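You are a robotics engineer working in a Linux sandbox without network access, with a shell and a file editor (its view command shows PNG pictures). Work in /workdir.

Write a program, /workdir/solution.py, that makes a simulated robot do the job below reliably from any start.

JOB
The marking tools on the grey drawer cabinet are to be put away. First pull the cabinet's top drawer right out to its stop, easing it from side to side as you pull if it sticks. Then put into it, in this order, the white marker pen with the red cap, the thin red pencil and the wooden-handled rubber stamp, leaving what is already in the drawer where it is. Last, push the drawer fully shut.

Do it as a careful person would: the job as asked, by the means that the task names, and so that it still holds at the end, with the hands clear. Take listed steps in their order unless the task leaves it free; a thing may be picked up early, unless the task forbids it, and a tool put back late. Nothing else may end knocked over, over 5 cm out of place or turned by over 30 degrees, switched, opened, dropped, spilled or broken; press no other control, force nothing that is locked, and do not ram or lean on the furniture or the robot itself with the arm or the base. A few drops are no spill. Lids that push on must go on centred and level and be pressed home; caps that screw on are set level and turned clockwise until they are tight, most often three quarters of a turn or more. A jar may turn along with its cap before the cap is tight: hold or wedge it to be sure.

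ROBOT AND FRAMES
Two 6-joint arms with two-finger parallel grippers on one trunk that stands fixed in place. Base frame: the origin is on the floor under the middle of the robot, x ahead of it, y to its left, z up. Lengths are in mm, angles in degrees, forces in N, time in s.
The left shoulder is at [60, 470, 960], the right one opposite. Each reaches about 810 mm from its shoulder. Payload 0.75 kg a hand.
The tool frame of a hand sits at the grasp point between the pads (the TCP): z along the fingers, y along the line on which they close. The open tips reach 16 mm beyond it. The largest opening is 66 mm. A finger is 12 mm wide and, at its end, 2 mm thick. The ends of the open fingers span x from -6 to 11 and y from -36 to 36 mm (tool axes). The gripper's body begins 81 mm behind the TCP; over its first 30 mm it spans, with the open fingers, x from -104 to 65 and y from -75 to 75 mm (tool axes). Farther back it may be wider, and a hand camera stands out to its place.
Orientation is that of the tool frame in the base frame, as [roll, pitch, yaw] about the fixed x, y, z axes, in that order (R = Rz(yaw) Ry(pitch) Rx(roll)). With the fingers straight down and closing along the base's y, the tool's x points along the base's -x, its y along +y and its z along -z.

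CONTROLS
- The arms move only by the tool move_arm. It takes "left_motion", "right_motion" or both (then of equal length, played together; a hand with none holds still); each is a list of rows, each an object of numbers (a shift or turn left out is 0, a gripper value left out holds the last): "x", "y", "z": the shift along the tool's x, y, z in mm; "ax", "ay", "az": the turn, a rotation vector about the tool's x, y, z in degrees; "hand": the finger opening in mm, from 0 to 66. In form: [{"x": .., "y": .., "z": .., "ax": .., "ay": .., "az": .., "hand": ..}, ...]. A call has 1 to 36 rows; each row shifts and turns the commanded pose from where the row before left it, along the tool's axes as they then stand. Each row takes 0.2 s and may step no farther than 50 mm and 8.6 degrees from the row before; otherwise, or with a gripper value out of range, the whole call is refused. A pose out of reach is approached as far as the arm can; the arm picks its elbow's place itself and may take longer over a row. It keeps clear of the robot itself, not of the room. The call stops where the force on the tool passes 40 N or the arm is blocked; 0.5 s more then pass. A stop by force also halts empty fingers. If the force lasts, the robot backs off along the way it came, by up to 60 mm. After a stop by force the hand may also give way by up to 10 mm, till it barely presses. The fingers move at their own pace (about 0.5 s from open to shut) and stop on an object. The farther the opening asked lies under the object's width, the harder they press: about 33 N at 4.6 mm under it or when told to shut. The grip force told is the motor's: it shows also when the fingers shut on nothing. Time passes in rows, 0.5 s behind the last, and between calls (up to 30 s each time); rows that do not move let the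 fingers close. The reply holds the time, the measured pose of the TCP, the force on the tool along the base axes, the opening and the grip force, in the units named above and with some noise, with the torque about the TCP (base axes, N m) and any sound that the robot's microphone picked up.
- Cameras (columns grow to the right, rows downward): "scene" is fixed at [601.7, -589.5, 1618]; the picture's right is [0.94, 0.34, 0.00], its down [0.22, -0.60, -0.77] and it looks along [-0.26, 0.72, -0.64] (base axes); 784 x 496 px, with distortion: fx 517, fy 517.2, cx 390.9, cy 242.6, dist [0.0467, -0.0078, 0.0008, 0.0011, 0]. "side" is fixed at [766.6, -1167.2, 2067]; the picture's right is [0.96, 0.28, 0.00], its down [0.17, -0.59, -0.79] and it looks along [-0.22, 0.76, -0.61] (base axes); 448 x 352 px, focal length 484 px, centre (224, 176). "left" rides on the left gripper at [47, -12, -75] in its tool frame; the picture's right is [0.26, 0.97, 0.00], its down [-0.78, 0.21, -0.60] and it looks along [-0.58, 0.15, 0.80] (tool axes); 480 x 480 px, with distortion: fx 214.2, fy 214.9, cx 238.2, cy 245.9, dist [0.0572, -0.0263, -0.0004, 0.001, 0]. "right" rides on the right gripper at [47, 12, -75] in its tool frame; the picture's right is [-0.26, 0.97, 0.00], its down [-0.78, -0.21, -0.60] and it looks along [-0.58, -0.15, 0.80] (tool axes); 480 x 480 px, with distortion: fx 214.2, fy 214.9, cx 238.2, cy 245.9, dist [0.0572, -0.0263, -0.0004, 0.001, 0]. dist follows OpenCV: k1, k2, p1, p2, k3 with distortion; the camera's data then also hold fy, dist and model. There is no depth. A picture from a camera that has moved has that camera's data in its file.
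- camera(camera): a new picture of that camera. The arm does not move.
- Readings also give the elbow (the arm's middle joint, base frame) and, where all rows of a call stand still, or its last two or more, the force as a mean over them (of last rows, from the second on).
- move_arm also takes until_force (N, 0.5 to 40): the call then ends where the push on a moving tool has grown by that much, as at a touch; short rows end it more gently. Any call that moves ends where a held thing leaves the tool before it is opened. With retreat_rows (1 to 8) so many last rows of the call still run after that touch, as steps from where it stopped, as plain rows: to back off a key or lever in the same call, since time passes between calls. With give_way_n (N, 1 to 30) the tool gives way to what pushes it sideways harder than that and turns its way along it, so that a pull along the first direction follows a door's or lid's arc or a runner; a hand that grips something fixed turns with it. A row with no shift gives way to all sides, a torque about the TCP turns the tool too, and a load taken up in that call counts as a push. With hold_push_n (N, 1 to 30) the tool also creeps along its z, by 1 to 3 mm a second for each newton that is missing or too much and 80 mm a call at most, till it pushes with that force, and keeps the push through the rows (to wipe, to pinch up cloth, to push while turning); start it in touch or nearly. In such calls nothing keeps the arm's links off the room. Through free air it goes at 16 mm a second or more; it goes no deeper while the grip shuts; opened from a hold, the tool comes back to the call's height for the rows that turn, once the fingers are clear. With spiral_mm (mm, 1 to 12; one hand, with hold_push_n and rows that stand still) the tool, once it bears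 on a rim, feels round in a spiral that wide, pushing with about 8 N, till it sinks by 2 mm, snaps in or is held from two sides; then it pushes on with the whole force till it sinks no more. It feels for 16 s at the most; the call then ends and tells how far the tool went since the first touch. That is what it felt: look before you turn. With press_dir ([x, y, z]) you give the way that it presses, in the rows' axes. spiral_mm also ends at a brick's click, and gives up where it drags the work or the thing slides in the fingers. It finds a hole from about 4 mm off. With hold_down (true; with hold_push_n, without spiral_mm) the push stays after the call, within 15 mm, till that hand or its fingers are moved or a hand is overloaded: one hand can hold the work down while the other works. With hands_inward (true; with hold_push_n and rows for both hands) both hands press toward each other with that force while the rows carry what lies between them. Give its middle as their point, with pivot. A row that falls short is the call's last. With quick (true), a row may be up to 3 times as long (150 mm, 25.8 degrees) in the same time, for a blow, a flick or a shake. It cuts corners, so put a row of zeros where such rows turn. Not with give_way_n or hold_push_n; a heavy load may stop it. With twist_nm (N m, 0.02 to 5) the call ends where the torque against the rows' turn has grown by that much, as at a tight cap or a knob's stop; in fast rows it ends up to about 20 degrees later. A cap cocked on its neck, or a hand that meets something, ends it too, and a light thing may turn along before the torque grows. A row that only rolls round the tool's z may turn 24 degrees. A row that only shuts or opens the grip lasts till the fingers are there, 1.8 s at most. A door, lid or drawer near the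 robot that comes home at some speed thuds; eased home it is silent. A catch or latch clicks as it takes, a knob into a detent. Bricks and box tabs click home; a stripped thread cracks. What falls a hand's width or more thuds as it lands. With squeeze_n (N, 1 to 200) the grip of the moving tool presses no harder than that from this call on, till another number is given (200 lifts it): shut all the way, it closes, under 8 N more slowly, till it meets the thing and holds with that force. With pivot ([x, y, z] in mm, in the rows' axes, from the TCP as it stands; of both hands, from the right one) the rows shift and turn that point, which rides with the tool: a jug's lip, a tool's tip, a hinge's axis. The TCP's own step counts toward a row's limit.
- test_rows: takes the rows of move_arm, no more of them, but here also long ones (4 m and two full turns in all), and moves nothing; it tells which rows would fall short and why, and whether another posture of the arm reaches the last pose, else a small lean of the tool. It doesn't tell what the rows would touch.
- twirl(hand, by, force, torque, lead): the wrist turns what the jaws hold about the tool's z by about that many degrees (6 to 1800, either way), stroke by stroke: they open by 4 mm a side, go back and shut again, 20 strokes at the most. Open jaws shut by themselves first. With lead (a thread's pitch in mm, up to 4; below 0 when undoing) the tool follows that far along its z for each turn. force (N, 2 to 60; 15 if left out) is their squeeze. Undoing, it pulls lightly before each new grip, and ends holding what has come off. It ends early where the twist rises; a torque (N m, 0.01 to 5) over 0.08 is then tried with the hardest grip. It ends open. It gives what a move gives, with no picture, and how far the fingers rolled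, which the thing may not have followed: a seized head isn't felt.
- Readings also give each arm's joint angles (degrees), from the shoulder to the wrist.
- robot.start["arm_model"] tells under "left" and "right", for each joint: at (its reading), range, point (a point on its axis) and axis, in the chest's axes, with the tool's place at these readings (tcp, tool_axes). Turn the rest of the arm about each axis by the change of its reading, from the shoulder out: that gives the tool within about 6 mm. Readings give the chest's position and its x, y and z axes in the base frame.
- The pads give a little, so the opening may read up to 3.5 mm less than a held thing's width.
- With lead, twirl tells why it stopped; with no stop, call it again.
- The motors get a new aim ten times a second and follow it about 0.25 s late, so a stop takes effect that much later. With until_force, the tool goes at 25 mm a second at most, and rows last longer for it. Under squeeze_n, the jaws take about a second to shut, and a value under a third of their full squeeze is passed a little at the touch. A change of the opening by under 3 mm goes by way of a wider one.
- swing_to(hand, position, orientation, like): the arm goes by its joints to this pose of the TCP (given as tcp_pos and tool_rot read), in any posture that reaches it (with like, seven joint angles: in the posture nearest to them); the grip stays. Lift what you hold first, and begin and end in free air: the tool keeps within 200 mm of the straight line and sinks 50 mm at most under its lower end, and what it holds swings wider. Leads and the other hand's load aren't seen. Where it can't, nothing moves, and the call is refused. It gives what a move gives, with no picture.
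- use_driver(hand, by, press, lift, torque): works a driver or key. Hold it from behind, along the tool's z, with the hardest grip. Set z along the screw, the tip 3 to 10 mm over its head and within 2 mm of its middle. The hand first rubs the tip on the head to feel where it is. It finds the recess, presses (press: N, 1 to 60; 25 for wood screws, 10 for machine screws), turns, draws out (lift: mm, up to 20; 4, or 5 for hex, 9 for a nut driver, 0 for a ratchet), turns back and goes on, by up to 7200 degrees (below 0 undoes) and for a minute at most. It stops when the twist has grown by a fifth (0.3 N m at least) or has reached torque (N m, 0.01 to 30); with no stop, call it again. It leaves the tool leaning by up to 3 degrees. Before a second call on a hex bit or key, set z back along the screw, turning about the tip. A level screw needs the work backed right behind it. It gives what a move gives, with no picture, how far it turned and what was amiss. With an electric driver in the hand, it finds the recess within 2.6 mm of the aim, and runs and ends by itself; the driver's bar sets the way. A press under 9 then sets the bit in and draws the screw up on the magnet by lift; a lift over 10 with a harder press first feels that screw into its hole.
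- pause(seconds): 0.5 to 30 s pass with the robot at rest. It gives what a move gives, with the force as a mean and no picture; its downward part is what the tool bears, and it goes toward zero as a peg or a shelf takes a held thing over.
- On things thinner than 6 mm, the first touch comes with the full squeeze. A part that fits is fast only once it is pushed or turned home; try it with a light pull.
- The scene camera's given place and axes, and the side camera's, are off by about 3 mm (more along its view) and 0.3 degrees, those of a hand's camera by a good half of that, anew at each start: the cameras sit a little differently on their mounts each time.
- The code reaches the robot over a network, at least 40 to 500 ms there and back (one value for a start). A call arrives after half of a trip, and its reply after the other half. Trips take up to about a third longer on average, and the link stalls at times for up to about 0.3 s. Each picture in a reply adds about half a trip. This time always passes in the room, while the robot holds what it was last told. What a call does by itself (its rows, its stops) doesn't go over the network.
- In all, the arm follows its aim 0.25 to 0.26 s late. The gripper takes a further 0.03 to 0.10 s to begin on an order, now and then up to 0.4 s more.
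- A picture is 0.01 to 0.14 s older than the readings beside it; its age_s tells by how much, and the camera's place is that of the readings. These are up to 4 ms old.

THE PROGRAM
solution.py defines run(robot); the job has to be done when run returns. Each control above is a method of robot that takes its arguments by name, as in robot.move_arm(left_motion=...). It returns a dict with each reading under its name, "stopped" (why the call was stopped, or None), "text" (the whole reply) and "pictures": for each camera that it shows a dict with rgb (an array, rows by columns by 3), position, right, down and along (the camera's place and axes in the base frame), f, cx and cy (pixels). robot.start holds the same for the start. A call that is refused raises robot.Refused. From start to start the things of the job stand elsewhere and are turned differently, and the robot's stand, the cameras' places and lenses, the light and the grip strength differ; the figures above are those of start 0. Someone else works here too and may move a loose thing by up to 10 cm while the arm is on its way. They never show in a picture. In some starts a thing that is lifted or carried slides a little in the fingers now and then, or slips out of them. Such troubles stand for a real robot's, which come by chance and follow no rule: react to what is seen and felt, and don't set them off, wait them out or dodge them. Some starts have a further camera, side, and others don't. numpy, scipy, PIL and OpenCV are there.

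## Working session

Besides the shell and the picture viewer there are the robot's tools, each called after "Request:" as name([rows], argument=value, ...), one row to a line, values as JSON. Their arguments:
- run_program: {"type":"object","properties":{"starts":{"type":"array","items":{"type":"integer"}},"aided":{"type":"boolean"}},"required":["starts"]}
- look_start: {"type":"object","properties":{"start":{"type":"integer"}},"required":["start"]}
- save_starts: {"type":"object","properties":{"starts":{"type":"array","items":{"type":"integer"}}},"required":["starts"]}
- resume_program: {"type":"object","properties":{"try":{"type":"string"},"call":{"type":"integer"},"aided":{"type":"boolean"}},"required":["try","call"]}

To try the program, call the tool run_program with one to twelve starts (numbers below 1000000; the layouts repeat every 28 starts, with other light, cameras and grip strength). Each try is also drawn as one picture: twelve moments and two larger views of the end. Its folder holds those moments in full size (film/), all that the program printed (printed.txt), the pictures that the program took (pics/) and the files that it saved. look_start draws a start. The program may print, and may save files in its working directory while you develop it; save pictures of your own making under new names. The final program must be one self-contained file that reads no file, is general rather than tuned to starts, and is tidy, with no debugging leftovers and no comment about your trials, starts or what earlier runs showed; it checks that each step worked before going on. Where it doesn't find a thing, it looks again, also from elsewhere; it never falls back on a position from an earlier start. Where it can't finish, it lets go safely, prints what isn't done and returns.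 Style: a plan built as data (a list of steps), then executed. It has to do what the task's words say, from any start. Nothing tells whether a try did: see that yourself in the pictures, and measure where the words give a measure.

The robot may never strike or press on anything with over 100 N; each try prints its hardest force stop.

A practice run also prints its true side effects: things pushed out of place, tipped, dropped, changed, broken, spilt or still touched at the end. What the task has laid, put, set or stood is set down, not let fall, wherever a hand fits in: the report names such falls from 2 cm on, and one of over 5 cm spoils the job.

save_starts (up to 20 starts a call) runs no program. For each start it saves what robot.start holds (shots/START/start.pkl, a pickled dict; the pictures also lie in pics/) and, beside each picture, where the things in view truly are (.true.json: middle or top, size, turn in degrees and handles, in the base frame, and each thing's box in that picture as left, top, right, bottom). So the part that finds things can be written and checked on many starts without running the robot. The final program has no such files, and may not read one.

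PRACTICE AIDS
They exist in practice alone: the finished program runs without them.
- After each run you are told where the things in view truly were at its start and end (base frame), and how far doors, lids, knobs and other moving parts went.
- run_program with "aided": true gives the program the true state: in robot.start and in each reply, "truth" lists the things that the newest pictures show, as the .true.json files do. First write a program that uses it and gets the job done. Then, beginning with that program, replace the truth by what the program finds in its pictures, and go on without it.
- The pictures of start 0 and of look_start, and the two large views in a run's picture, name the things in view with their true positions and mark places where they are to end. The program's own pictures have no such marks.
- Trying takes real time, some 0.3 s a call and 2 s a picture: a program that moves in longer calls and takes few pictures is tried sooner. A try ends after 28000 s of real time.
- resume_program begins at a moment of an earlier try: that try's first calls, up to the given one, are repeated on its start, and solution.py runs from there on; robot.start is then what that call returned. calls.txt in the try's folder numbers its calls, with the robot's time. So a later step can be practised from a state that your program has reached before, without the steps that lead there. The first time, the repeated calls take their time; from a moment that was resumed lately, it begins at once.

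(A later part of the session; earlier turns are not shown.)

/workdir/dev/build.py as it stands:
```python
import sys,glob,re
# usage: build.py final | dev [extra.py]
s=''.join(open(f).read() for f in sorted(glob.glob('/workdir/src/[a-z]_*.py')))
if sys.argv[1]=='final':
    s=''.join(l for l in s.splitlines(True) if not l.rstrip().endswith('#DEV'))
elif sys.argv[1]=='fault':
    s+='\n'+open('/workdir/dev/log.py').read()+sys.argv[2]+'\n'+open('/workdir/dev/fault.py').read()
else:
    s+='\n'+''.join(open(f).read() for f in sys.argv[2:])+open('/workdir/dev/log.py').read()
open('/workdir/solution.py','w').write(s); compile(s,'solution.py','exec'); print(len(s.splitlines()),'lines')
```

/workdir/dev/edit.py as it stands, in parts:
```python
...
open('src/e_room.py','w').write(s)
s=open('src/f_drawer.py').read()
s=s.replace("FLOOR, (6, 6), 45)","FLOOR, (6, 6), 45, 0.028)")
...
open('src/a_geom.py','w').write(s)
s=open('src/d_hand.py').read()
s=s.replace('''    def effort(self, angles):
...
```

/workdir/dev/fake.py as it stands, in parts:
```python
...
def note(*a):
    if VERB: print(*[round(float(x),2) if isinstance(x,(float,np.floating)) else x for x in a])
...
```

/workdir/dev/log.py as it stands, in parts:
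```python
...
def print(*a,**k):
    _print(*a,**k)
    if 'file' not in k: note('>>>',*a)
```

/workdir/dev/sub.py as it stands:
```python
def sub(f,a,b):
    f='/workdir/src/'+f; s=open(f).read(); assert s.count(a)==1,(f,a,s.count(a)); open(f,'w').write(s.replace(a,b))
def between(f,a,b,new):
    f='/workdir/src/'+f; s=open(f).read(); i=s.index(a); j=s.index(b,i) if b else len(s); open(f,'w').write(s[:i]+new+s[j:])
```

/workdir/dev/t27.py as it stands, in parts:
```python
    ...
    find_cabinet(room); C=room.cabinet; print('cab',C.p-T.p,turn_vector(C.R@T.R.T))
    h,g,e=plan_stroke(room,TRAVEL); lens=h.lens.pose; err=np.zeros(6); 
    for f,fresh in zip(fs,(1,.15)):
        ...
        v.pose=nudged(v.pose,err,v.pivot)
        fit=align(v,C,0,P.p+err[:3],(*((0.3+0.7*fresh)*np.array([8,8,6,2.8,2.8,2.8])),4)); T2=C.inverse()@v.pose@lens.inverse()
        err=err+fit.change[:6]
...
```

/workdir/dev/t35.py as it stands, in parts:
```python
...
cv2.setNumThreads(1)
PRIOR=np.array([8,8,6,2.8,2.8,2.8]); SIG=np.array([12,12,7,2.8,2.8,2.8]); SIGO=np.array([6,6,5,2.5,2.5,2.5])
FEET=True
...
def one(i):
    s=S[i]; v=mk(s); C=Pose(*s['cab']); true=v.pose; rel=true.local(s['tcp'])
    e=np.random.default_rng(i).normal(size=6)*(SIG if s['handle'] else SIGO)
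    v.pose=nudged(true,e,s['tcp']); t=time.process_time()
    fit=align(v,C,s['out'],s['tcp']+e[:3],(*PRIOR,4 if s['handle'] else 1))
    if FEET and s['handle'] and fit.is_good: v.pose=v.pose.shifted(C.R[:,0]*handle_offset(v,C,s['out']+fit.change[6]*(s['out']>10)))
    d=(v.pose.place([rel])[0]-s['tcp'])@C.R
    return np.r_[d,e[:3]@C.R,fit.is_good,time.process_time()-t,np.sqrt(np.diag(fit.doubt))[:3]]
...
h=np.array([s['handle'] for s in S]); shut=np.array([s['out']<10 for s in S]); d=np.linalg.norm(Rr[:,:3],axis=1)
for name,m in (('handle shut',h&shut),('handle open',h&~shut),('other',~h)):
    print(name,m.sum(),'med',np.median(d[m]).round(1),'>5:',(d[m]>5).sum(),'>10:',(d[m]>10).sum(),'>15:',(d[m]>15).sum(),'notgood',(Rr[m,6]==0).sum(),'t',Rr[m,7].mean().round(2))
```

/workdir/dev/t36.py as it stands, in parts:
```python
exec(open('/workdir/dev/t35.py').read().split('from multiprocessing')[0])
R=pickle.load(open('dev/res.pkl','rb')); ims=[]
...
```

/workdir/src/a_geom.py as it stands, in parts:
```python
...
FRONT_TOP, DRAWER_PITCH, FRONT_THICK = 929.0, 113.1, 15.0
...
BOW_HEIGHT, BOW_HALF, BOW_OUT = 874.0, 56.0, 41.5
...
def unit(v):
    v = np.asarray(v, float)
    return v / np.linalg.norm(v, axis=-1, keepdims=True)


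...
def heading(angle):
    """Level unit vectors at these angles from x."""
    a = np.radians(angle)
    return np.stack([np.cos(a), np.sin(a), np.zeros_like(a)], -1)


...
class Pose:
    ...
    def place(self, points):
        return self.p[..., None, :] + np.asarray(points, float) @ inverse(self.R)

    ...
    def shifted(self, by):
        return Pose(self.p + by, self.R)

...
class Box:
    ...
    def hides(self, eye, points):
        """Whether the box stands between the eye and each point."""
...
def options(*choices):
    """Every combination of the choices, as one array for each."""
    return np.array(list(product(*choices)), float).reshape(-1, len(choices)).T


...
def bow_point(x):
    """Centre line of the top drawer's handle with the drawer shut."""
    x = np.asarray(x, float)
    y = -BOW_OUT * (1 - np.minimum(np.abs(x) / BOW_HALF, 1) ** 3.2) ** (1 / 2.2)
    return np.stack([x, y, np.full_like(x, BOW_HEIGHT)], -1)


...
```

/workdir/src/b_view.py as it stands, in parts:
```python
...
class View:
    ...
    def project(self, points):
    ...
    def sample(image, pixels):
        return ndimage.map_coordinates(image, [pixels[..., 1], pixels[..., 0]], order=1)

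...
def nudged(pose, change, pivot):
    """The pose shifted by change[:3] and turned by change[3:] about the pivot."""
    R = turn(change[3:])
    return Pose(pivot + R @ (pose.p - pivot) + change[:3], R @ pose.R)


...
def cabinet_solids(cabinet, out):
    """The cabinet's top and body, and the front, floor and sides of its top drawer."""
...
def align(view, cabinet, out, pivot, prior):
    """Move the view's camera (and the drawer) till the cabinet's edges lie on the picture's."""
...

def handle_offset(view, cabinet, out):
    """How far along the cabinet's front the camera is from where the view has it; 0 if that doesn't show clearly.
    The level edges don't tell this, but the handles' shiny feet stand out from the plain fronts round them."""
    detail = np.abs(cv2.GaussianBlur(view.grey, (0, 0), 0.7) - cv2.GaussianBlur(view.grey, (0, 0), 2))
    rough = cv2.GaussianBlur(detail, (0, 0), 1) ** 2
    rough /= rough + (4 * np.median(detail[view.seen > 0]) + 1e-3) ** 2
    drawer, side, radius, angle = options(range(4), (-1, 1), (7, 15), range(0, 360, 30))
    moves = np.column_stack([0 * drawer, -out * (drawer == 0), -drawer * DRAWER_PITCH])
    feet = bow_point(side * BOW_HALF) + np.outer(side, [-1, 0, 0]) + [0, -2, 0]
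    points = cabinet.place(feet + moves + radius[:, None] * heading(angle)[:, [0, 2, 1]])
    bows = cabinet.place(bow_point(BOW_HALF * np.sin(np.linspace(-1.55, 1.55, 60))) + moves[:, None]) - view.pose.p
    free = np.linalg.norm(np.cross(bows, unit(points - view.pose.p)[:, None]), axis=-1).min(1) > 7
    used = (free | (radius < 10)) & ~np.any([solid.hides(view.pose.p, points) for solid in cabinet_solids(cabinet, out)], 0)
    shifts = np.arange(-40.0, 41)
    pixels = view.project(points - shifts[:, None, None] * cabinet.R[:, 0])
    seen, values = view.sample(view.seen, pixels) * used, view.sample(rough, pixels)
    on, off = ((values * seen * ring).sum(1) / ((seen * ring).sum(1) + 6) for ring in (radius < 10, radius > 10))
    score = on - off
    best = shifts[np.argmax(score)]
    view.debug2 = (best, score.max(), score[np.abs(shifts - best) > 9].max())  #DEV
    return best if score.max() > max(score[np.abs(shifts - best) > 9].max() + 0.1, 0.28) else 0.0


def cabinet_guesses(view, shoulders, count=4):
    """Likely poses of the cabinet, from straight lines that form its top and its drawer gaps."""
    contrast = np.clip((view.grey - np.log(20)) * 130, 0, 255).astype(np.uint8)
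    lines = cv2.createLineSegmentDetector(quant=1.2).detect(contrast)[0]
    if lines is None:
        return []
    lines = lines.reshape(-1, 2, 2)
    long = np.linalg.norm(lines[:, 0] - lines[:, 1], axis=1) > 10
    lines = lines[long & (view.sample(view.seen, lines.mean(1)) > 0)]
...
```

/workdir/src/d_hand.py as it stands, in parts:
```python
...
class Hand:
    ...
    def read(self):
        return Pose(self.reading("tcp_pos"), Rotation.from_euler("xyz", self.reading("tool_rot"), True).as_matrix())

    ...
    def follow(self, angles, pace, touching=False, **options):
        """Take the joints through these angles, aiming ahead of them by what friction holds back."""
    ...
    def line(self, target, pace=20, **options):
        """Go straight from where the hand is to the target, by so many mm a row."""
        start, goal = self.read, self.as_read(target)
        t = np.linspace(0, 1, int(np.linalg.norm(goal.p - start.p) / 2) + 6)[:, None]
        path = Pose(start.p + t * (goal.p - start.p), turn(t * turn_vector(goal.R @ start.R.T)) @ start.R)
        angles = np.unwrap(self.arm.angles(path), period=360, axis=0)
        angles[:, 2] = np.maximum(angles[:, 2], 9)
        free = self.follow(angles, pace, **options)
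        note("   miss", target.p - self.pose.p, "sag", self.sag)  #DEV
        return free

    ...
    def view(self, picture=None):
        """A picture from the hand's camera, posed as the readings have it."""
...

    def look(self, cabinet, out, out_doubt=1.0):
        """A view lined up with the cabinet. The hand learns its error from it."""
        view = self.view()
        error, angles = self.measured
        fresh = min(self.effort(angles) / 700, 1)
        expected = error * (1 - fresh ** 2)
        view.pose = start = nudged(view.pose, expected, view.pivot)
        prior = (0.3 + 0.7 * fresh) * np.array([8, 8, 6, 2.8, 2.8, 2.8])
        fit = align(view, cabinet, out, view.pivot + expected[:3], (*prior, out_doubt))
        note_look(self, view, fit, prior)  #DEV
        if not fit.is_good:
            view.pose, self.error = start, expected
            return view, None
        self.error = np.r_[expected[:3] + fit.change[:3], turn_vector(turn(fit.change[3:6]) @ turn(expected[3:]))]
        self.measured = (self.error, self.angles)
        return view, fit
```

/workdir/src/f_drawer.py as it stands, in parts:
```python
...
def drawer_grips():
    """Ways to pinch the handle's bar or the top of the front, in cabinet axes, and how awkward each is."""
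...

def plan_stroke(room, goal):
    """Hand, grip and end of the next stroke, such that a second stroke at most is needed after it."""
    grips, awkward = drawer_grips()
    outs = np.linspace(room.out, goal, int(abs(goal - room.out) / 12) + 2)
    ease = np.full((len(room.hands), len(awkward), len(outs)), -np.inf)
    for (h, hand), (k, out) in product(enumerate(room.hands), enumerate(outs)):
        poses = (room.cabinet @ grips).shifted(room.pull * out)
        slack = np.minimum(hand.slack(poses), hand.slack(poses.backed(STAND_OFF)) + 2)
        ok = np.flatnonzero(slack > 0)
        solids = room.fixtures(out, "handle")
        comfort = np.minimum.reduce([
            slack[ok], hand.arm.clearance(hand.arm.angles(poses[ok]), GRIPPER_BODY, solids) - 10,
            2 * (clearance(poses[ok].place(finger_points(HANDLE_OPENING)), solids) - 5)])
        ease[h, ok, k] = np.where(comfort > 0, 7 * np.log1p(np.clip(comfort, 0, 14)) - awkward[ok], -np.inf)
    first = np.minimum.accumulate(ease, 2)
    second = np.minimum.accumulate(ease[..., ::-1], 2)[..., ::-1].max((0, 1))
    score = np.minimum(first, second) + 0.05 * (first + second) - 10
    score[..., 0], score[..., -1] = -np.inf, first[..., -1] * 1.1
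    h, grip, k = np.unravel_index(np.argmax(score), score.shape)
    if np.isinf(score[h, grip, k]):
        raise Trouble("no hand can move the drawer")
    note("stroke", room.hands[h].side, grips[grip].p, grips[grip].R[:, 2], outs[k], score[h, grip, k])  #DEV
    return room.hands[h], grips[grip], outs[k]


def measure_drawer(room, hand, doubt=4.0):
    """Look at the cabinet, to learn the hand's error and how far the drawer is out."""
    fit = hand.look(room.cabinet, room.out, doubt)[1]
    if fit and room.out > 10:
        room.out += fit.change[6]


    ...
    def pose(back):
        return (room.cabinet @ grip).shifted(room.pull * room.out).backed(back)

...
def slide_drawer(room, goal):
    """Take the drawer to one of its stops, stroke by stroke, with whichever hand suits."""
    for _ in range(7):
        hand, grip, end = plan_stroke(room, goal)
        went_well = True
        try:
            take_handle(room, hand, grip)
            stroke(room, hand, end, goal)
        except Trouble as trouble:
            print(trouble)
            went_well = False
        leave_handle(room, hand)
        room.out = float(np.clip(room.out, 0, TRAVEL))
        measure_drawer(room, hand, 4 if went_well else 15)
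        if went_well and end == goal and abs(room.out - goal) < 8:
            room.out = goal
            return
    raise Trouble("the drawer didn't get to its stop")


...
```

View /workdir/dev/a.png

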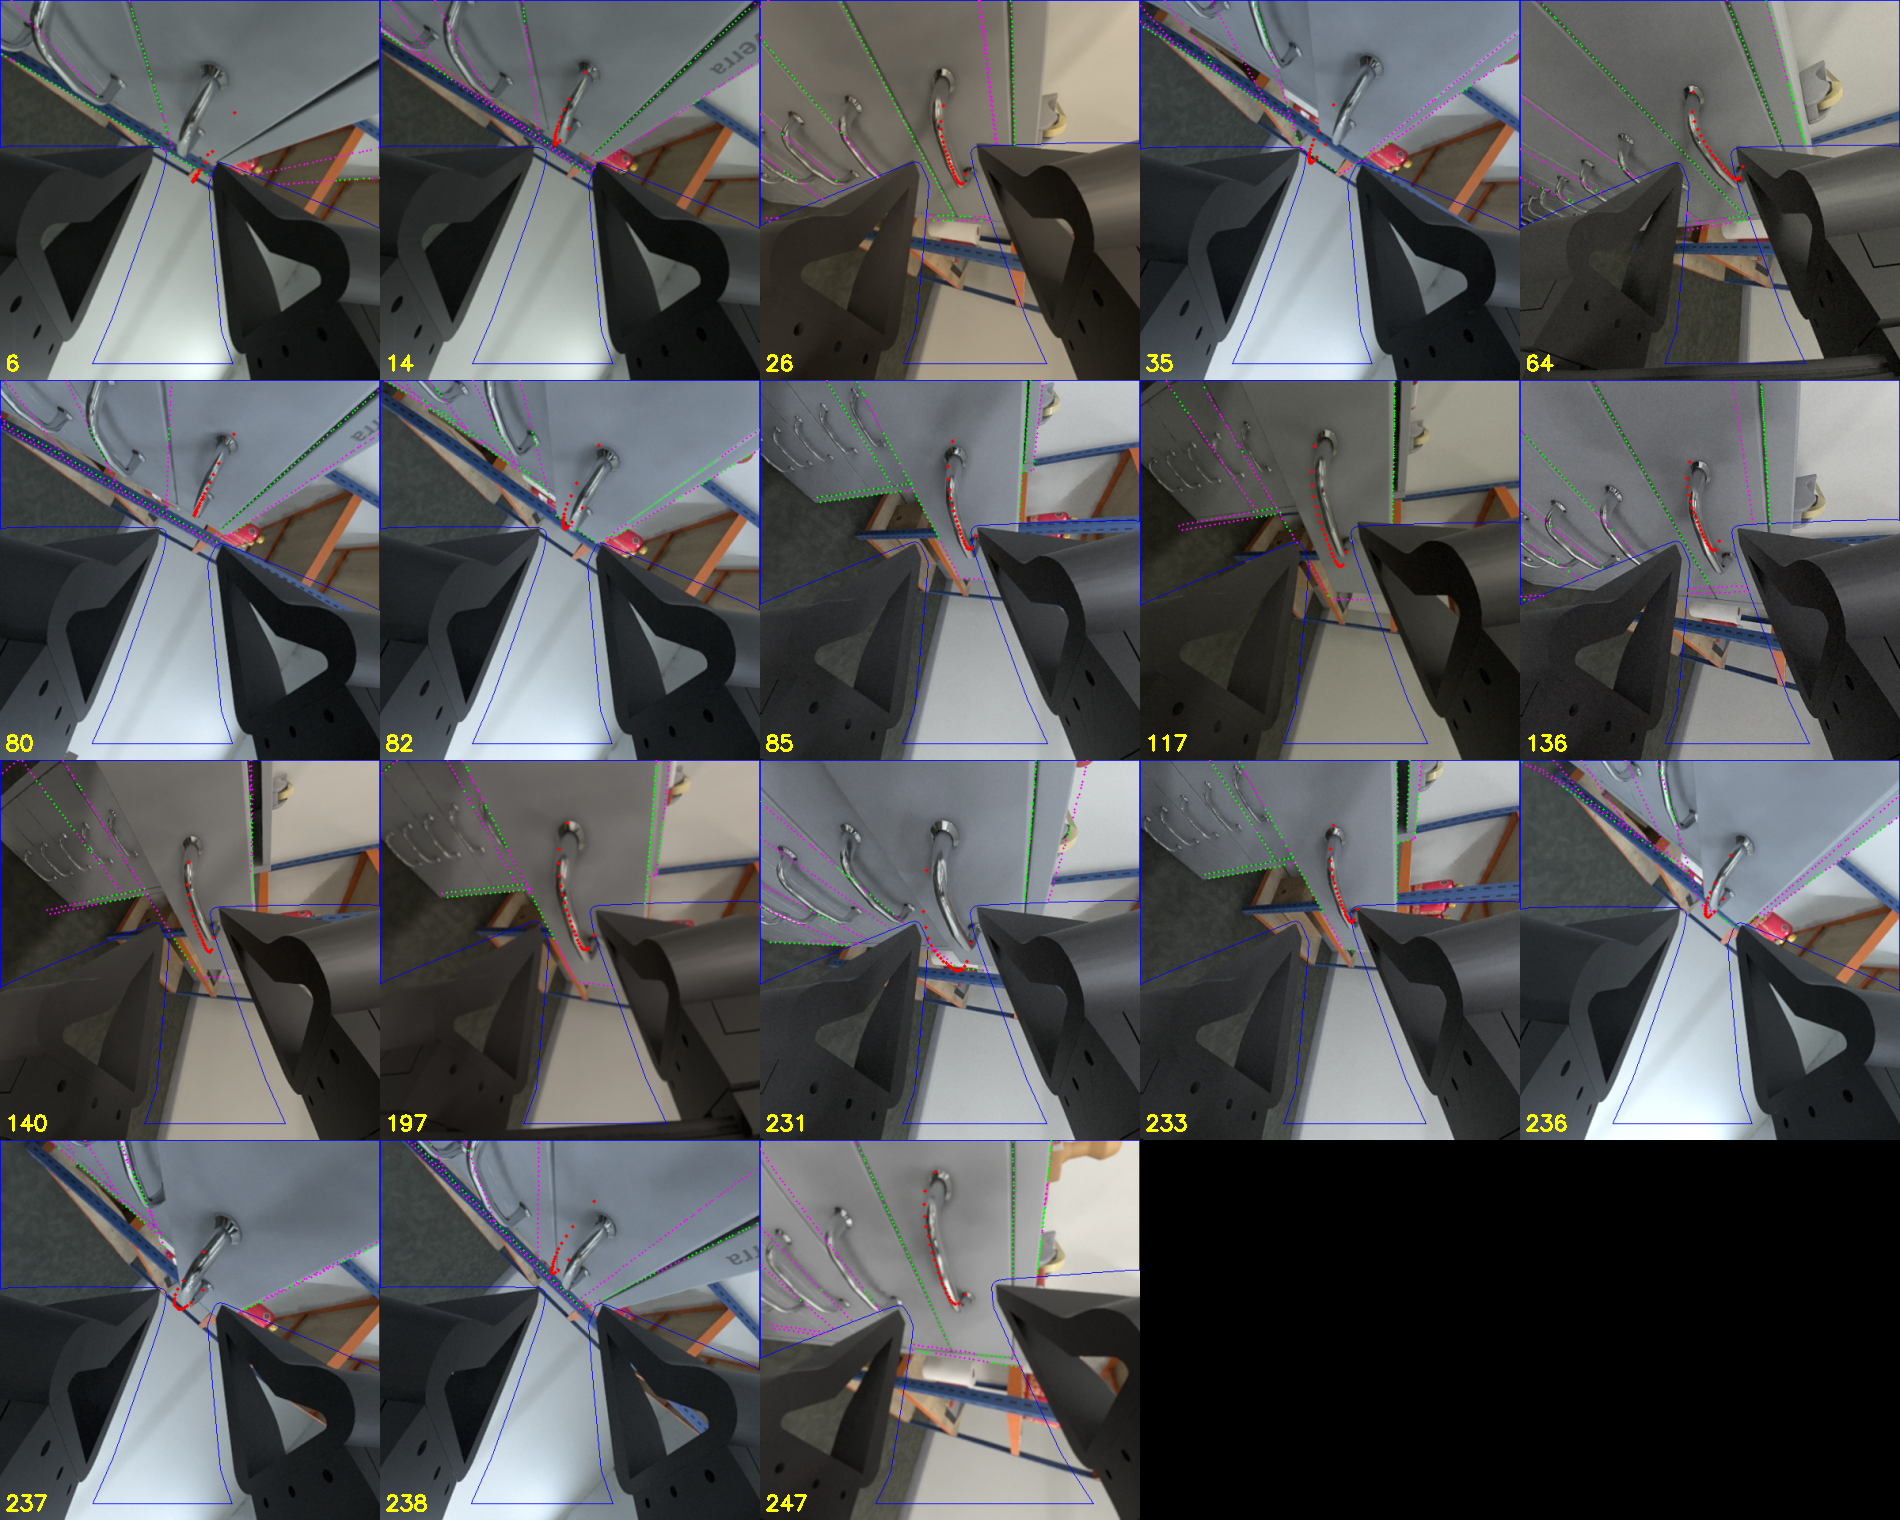

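```bash
cd /workdir && python - <<'E' || exit 1
exec(open('dev/sub.py').read())
between('b_view.py','def handle_offset','def cabinet_guesses','''def match_handles(view, cabinet, out):
    """How far along the cabinet's front the camera is from where the view has it (0 if that doesn't show clearly),
    and the evidence for it. Level edges don't tell this, but the handles' shiny feet stand out from the plain fronts."""
    detail = np.abs(cv2.GaussianBlur(view.grey, (0, 0), 0.7) - cv2.GaussianBlur(view.grey, (0, 0), 2))
    rough = cv2.GaussianBlur(detail, (0, 0), 1) ** 2
    rough /= rough + (4 * np.median(detail[view.seen > 0]) + 1e-3) ** 2
    drawer, x, radius, angle = options(range(4), (1 - BOW_HALF, BOW_HALF - 1), (7, 15), range(0, 360, 30))
    places = np.column_stack([0 * x, -out * (drawer == 0), -drawer * DRAWER_PITCH])
    rings = np.outer(x, [1, 0, 0]) + [0, -2, BOW_HEIGHT] + radius[:, None] * heading(angle)[:, [0, 2, 1]]
    bow = bow_point(BOW_HALF * np.sin(np.linspace(-1.55, 1.55, 60)))
    eye, points, on_foot = view.pose.p, cabinet.place(places + rings), radius < 10
    rays = unit(points - eye)
    behind_bow = np.linalg.norm(np.cross(cabinet.place(places[:, None] + bow) - eye, rays[:, None]), axis=-1).min(1) < 7
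    used = (on_foot | ~behind_bow) & (rays @ cabinet.R[:, 1] > 0.25)
    for solid in cabinet_solids(cabinet, out):
        used &= ~solid.hides(eye, points)
    shifts = np.arange(-40.0, 41)
    pixels = view.project(points - np.outer(shifts, cabinet.R[:, 0])[:, None])
    seen, values = view.sample(view.seen, pixels) * used, view.sample(rough, pixels)
    on, around = ((values * seen)[:, ring].sum(1) / (seen[:, ring].sum(1) + 6) for ring in (on_foot, ~on_foot))
    score = on - around
    best = shifts[np.argmax(score)]
    if score.max() > max(score[np.abs(shifts - best) > 9].max() + 0.1, 0.28):
        return best, score.max()
    return 0.0, score[shifts == 0][0]


def align_with_handles(view, cabinet, out, pivot, prior):
    """As `align`, for views of the front: of several tries, the one that the edges and the handles bear out best."""
    origin, tries = view.pose, []
    for widening in WIDEN:
        view.pose = origin
        fit = align(view, cabinet, out, pivot, np.multiply(prior, [widening] * 3 + [widening ** WR] * 3 + [1]))
        shift, evidence = match_handles(view, cabinet, out + fit.change[6]) if fit.is_good else (0.0, -1.0)
        fit.change[:3] += shift * cabinet.R[:, 0]
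        tries.append((fit.share + WE * evidence, fit))
    fit = max(tries, key=lambda each: each[0])[1]
    view.pose = nudged(origin, fit.change[:6], pivot)
    return fit


WIDEN, WR, WE = (1, 1.4, 1.8), 0.3, 1


''')
s=open('dev/t35.py').read()
s=s.replace("fit=align(v,","fit=(align_with_handles if s['handle'] else align)(v,")
s='\n'.join(l for l in s.split('\n') if 'if FEET and' not in l)
s=s.replace("if x]","if x and x['handle']]").replace(",('other',~h)","")
open('dev/t37.py','w').write(s)
E
for v in "WIDEN=(1,1.4,1.8)" "WIDEN=(1,1.3,1.6,1.9,2.2)" "WIDEN=(1,1.4,1.8);WR=.6"; do echo "$v"; python dev/t37.py "$v"; done
```

```text
WIDEN=(1,1.4,1.8)
handle shut 120 med 0.6 >5: 9 >10: 6 >15: 4 notgood 0 t 0.75
handle open 140 med 1.8 >5: 20 >10: 7 >15: 6 notgood 1 t 0.91
WIDEN=(1,1.3,1.6,1.9,2.2)
handle shut 120 med 0.5 >5: 9 >10: 6 >15: 3 notgood 0 t 1.41
handle open 140 med 1.6 >5: 20 >10: 6 >15: 6 notgood 1 t 1.73
WIDEN=(1,1.4,1.8);WR=.6
handle shut 120 med 0.6 >5: 9 >10: 6 >15: 3 notgood 0 t 0.89
handle open 140 med 1.8 >5: 22 >10: 7 >15: 6 notgood 1 t 1.05
```

```bash
cd /workdir && python - <<'E' || exit 1
exec(open('dev/sub.py').read())
between('b_view.py','def match_handles','    detail = np.abs','''def handle_offset(view, cabinet, out):
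    """How far along the cabinet's front the camera is from where the view has it; 0 if that doesn't show clearly.
    Level edges don't tell this, but the handles' shiny feet stand out from the plain fronts round them."""
''')
between('b_view.py','    if score.max() > max(score[np.abs','def cabinet_guesses','''    return best if score.max() > max(score[np.abs(shifts - best) > 9].max() + 0.1, 0.28) else 0.0


''')
sub('b_view.py','''    behind_bow = np.linalg.norm(np.cross(cabinet.place(places[:, None] + bow) - eye, rays[:, None]), axis=-1).min(1) < 7
    used = (on_foot | ~behind_bow) & (rays @ cabinet.R[:, 1] > 0.25)
''','''    past_bow = np.linalg.norm(np.cross(cabinet.place(places[:, None] + bow) - eye, rays[:, None]), axis=-1).min(1) > 7
    used = (on_foot | past_bow) & (rays @ cabinet.R[:, 1] > 0.25)
''')
sub('d_hand.py','''    def look(self, cabinet, out, out_doubt=1.0):
''','''    def look(self, cabinet, out, out_doubt=1.0, at_handle=False):
''')
sub('d_hand.py','''np.array([8, 8, 6, 2.8, 2.8, 2.8])''','''np.r_[(12, 12, 8) if at_handle else (8, 8, 6), 2.8, 2.8, 2.8]''')
sub('d_hand.py','''        self.error = np.r_[expected[:3] + fit.change[:3],''','''        if at_handle:
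            shift = cabinet.R[:, 0] * handle_offset(view, cabinet, out + fit.change[6] * (out > 10))
            note("   feet", shift)  #DEV
            view.pose, fit.change[:3] = view.pose.shifted(shift), fit.change[:3] + shift
        self.error = np.r_[expected[:3] + fit.change[:3],''')
sub('f_drawer.py','hand.look(room.cabinet, room.out, doubt)[1]','hand.look(room.cabinet, room.out, doubt, at_handle=True)[1]')
sub('f_drawer.py','''def plan_stroke(room, goal):
    """Hand, grip and end of the next stroke, such that a second stroke at most is needed after it."""
    grips, awkward = drawer_grips()
''','''def plan_stroke(room, goal, failed):
    """Hand, grip and end of the next stroke, such that a second stroke at most is needed after it.
    Grips like those that have failed count as more awkward."""
    grips, awkward = drawer_grips()
    for grip in failed:
        awkward += 4 * ((np.linalg.norm(grips.p - grip.p, axis=1) < 9) & (grips.R[:, :, 1] @ grip.R[:, 1] > 0))
''')
sub('f_drawer.py','''    for _ in range(7):
        hand, grip, end = plan_stroke(room, goal)
''','''    failed = []
    for _ in range(7):
        hand, grip, end = plan_stroke(room, goal, failed)
''')
sub('f_drawer.py','''            print(trouble)
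            went_well = False
''','''            print(trouble)
            failed.append(grip)
            went_well = False
''')
sub('d_hand.py','''        free = self.follow(angles, pace, **options)
''','''        free = self.follow(angles, pace, **options)  #DEV
''') if False else None
E
sed -n 118,130p src/d_hand.py; sed -n 176,200p src/d_hand.py; awk 'length>120 && !/#DEV/{print FILENAME": "FNR}' src/*.py
sed -i 's/plan_stroke(room,TRAVEL)/plan_stroke(room,TRAVEL,[])/; s/\[8,8,6,2.8/[12,12,8,2.8/; s/; T2=C.inverse()@v.pose/; o=handle_offset(v,C,0); print("feet",o); v.pose=v.pose.shifted(C.R[:,0]*o); fit.change[:3]+=C.R[:,0]*o; T2=C.inverse()@v.pose/' dev/t27.py; python dev/t27.py; python dev/t35.py "PRIOR[:3]=12,12,8"
```

```text
        """Go straight from where the hand is to the target, by so many mm a row."""
        start, goal = self.read, self.as_read(target)
        t = np.linspace(0, 1, int(np.linalg.norm(goal.p - start.p) / 2) + 6)[:, None]
        path = Pose(start.p + t * (goal.p - start.p), turn(t * turn_vector(goal.R @ start.R.T)) @ start.R)
        angles = np.unwrap(self.arm.angles(path), period=360, axis=0)
        angles[:, 2] = np.maximum(angles[:, 2], 9)
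        free = self.follow(angles, pace, **options)
        note("   miss", target.p - self.pose.p, "sag", self.sag)  #DEV
        return free

    def settle(self, target, tolerance):
        """Go to the target, and correct till the hand is really there."""
        for _ in range(6):
    def look(self, cabinet, out, out_doubt=1.0, at_handle=False):
        """A view lined up with the cabinet. The hand learns its error from it."""
        view = self.view()
        error, angles = self.measured
        fresh = min(self.effort(angles) / 700, 1)
        expected = error * (1 - fresh ** 2)
        view.pose = start = nudged(view.pose, expected, view.pivot)
        prior = (0.3 + 0.7 * fresh) * np.r_[(12, 12, 8) if at_handle else (8, 8, 6), 2.8, 2.8, 2.8]
        fit = align(view, cabinet, out, view.pivot + expected[:3], (*prior, out_doubt))
        note_look(self, view, fit, prior)  #DEV
        if not fit.is_good:
            view.pose, self.error = start, expected
            return view, None
        if at_handle:
            shift = cabinet.R[:, 0] * handle_offset(view, cabinet, out + fit.change[6] * (out > 10))
            note("   feet", shift)  #DEV
            view.pose, fit.change[:3] = view.pose.shifted(shift), fit.change[:3] + shift
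        self.error = np.r_[expected[:3] + fit.change[:3], turn_vector(turn(fit.change[3:6]) @ turn(expected[3:]))]
        self.measured = (self.error, self.angles)
        return view, fit
cab [-10.9  -8.1   0. ] [0.  0.  0.2]
stroke right [-32.2 -43.2 874.9] [ 0.4  0.9 -0.2] 365.0 12.65
feet -38.0
023_start39/pics/007_right.png read [ -79.4 -135.1  870.2] true [-108.  -134.7  860.2] chg [-28.6   0.3 -10.   -2.3  -0.2   3.    0. ] sd [2.1 0.9 0.5 0.2 0.1 0.3 4. ] 165 0.71
feet 0.0
023_start39/pics/013_right.png read [-61.  -83.1 892. ] true [-88.7 -82.4 881.9] chg [ 0.8  0.3 -0.1  0.1 -0.1 -0.2  0. ] sd [1.2 0.6 0.5 0.2 0.1 0.3 4. ] 139 0.76
cab [-4.   1.1  0. ] [0. 0. 0.]
stroke right [-39.2 -32.5 873.7] [ 0.4  0.9 -0.2] 365.0 15.77
feet -1.0
023_start30/pics/007_right.png read [ -79.5 -127.6  870. ] true [-102.1 -120.3  857.3] chg [-22.6   7.3 -12.6  -3.6  -2.3   2.2   0. ] sd [1.4 0.7 0.4 0.2 0.1 0.3 4. ] 168 0.75
feet 1.0
023_start30/pics/014_right.png read [-59.5 -81.8 892.7] true [-80.7 -73.3 880.5] chg [ 1.4  1.3  0.4 -0.1  0.  -0.6  0. ] sd [1.2 0.5 0.4 0.2 0.1 0.3 4. ] 139 0.74
handle shut 120 med 0.6 >5: 10 >10: 6 >15: 4 notgood 2 t 0.26
handle open 140 med 1.6 >5: 21 >10: 7 >15: 7 notgood 2 t 0.31
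other 140 med 3.4 >5: 54 >10: 26 >15: 6 notgood 4 t 0.27
```

```bash
cd /workdir && python - <<'E' || exit 1
exec(open('dev/sub.py').read())
sub('b_view.py','np.arange(-40.0, 41)','np.arange(-48.0, 49)')
sub('d_hand.py','''        free = self.follow(angles, pace, **options)
        note("   miss", target.p - self.pose.p, "sag", self.sag)  #DEV
        return free
''','''        return self.follow(angles, pace, **options)
''')
E
python dev/t35.py "PRIOR[:3]=12,12,8" | head -2; python dev/build.py dev
```

```text
handle shut 120 med 0.6 >5: 10 >10: 6 >15: 4 notgood 2 t 0.25
handle open 140 med 1.6 >5: 21 >10: 7 >15: 7 notgood 2 t 0.31
1853 lines
```

Request:
run_program(starts=[39,30,65,45], aided=true)

```text
start 39: the program ran to its end; ended at 330 s after 144 calls; force stops 0; side effects: none; picture: runs/027_start39/film.png
truly, at the start (base frame, mm): top decal cabinet drawer middle [550.0, 317.0, 855.0], slid to 0.0 (shut 0.0, open 365.0); marker pen middle [590.0, 265.0, 959.0], turned -60.0 degrees; pencil middle [499.0, 353.0, 954.0], turned 74.0 degrees; rubber stamp middle [408.0, 257.0, 988.0], turned -154.0 degrees
truly, at the end (base frame, mm): top decal cabinet drawer middle [550.0, 317.0, 855.0], slid to 0.0 (shut 0.0, open 365.0); marker pen middle [541.0, 436.0, 837.0], turned -29.0 degrees; pencil middle [493.0, 398.0, 832.0], turned 152.0 degrees; rubber stamp middle [437.0, 498.0, 867.0], turned -43.0 degrees; measuring jug middle [360.0, -760.0, 952.0], turned -130.0 degrees; large rubber squeegee middle [474.0, 328.0, 831.0], turned -70.0 degrees; kettle lid middle [575.0, -777.0, 1095.0], turned to -0.0 degrees (shut 0.0, open 82.0); tape dispenser middle [680.0, 570.0, 986.0], turned -90.0 degrees
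truly, parts that move: top decal cabinet drawer slides from 0 (shut) to 365 (open) mm: 0 at the start, 0 to 365 on the way, 0 at the end; second decal cabinet drawer slides from 0 (shut) to 365 (open) mm: 0 at the start, 0 to 0 on the way, 0 at the end; third decal cabinet drawer slides from 0 (shut) to 365 (open) mm: 0 at the start, 0 to 0 on the way, 0 at the end; fourth decal cabinet drawer slides from 0 (shut) to 365 (open) mm: 0 at the start, 0 to 0 on the way, 0 at the end; kettle lid turns from 0 (shut) to 82 (open) degrees: -0 at the start, -0 to -0 on the way, -0 at the end
done: find the cabinet
done: pull the top drawer out to its stop
done: look at the top and into the drawer
done: share out the room in the drawer
done: put the marker pen into the drawer
done: put the pencil into the drawer
done: put the rubber stamp into the drawer
done: push the drawer shut

start 30: the program ran to its end; ended at 297 s after 140 calls; force stops 1, the hardest at 40 N; side effects: none; picture: runs/027_start30/film.png
truly, at the start (base frame, mm): top decal cabinet drawer middle [500.0, 317.0, 855.0], slid to 0.0 (shut 0.0, open 365.0); marker pen middle [446.0, 325.0, 959.0], turned -120.0 degrees; pencil middle [354.0, 265.0, 954.0], turned 86.0 degrees; rubber stamp middle [311.0, 240.0, 988.0], turned 81.0 degrees; measuring jug middle [310.0, -760.0, 952.0], turned -130.0 degrees; kettle lid middle [525.0, -777.0, 1095.0], turned to -0.0 degrees (shut 0.0, open 82.0); tape dispenser middle [596.0, 500.0, 986.0], turned -90.0 degrees; kettle switch middle [416.0, -792.0, 918.0], turned to 0.0 degrees (shut 0.0, open 14.0); second decal cabinet drawer middle [500.0, 317.0, 742.0], slid to 0.0 (shut 0.0, open 365.0); kettle middle [515.0, -803.0, 994.0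], turned -110.0 degrees
truly, at the end (base frame, mm): top decal cabinet drawer middle [500.0, 317.0, 855.0], slid to -0.0 (shut 0.0, open 365.0); marker pen middle [502.0, 443.0, 837.0], turned 121.0 degrees; pencil middle [461.0, 408.0, 832.0], turned 135.0 degrees; rubber stamp middle [397.0, 403.0, 867.0], turned -61.0 degrees; measuring jug middle [310.0, -760.0, 952.0], turned -130.0 degrees; tape dispenser middle [596.0, 500.0, 986.0], turned -90.0 degrees; kettle lid middle [525.0, -777.0, 1095.0], turned to -0.0 degrees (shut 0.0, open 82.0); large rubber squeegee middle [424.0, 328.0, 831.0], turned -70.0 degrees; kettle switch middle [416.0, -792.0, 918.0], turned to 0.0 degrees (shut 0.0, open 14.0); kettle middle [515.0, -803.0, 994.0], turned -110.0 degrees
truly, parts that move: top decal cabinet drawer slides from 0 (shut) to 365 (open) mm: 0 at the start, 0 to 365 on the way, -0 at the end; kettle lid turns from 0 (shut) to 82 (open) degrees: -0 at the start, -0 to -0 on the way, -0 at the end; kettle switch turns from 0 (shut) to 14 (open) degrees: 0 at the start, 0 to 0 on the way, 0 at the end; second decal cabinet drawer slides from 0 (shut) to 365 (open) mm: 0 at the start, 0 to 0 on the way, 0 at the end; third decal cabinet drawer slides from 0 (shut) to 365 (open) mm: 0 at the start, 0 to 0 on the way, 0 at the end; fourth decal cabinet drawer slides from 0 (shut) to 365 (open) mm: 0 at the start, 0 to 0 on the way, 0 at the end
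done: find the cabinet
done: pull the top drawer out to its stop
done: look at the top and into the drawer
done: share out the room in the drawer
done: put the marker pen into the drawer
done: put the pencil into the drawer
done: put the rubber stamp into the drawer
done: push the drawer shut

start 65: the program ran to its end; ended at 362 s after 194 calls; force stops 0; side effects: none; picture: runs/027_start65/film.png
truly, at the start (base frame, mm): top decal cabinet drawer middle [600.0, 317.0, 855.0], slid to 0.0 (shut 0.0, open 365.0); marker pen middle [551.0, 283.0, 959.0], turned 90.0 degrees; pencil middle [444.0, 331.0, 954.0], turned 38.0 degrees; rubber stamp middle [443.0, 232.0, 988.0], turned -34.0 degrees; measuring jug middle [410.0, -760.0, 952.0], turned -130.0 degrees; wad of backing paper middle [121.0, -722.0, 898.0], turned -90.0 degrees
truly, at the end (base frame, mm): top decal cabinet drawer middle [600.0, 317.0, 855.0], slid to 0.2 (shut 0.0, open 365.0); marker pen middle [615.0, 472.0, 836.0], turned -164.0 degrees; pencil middle [548.0, 422.0, 832.0], turned 179.0 degrees; rubber stamp middle [507.0, 383.0, 867.0], turned 1.0 degrees; measuring jug middle [410.0, -760.0, 952.0], turned -130.0 degrees; wad of backing paper middle [121.0, -722.0, 898.0], turned -90.0 degrees; large rubber squeegee middle [524.0, 328.0, 831.0], turned -70.0 degrees
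truly, parts that move: top decal cabinet drawer slides from 0 (shut) to 365 (open) mm: 0 at the start, 0 to 365 on the way, 0.2 at the end; second decal cabinet drawer slides from 0 (shut) to 365 (open) mm: 0 at the start, 0 to 0 on the way, 0 at the end; third decal cabinet drawer slides from 0 (shut) to 365 (open) mm: 0 at the start, 0 to 0 on the way, 0 at the end; fourth decal cabinet drawer slides from 0 (shut) to 365 (open) mm: 0 at the start, 0 to 0 on the way, 0 at the end
done: find the cabinet
done: pull the top drawer out to its stop
done: look at the top and into the drawer
done: share out the room in the drawer
the left arm was stopped on its way
the marker slipped from the fingers
done: put the marker pen into the drawer
done: put the pencil into the drawer
done: put the rubber stamp into the drawer
done: push the drawer shut

start 45: the program ran to its end; ended at 339 s after 181 calls; force stops 2, the hardest at 40 N; side effects: none; picture: runs/027_start45/film.png
truly, at the start (base frame, mm): top decal cabinet drawer middle [341.0, 861.0, 855.0], slid to 0.0 (shut 0.0, open 365.0); marker pen middle [373.0, 882.0, 959.0], turned 146.0 degrees; pencil middle [124.0, 932.0, 954.0], turned -158.0 degrees; rubber stamp middle [272.0, 793.0, 988.0], turned -105.0 degrees
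truly, at the end (base frame, mm): top decal cabinet drawer middle [342.0, 860.0, 855.0], slid to 0.7 (shut 0.0, open 365.0); marker pen middle [263.0, 977.0, 837.0], turned 91.0 degrees; pencil middle [317.0, 880.0, 832.0], turned 106.0 degrees; rubber stamp middle [219.0, 862.0, 867.0], turned -60.0 degrees
truly, parts that move: top decal cabinet drawer slides from 0 (shut) to 365 (open) mm: 0 at the start, 0 to 365 on the way, 0.7 at the end; second decal cabinet drawer slides from 0 (shut) to 365 (open) mm: 0 at the start, 0 to 0 on the way, 0 at the end; third decal cabinet drawer slides from 0 (shut) to 365 (open) mm: 0 at the start, 0 to 0 on the way, 0 at the end; fourth decal cabinet drawer slides from 0 (shut) to 365 (open) mm: 0 at the start, 0 to 0 on the way, 0 at the end
done: find the cabinet
the fingers missed the handle
done: pull the top drawer out to its stop
done: look at the top and into the drawer
done: share out the room in the drawer
done: put the marker pen into the drawer
done: put the pencil into the drawer
done: put the rubber stamp into the drawer
done: push the drawer shut
```

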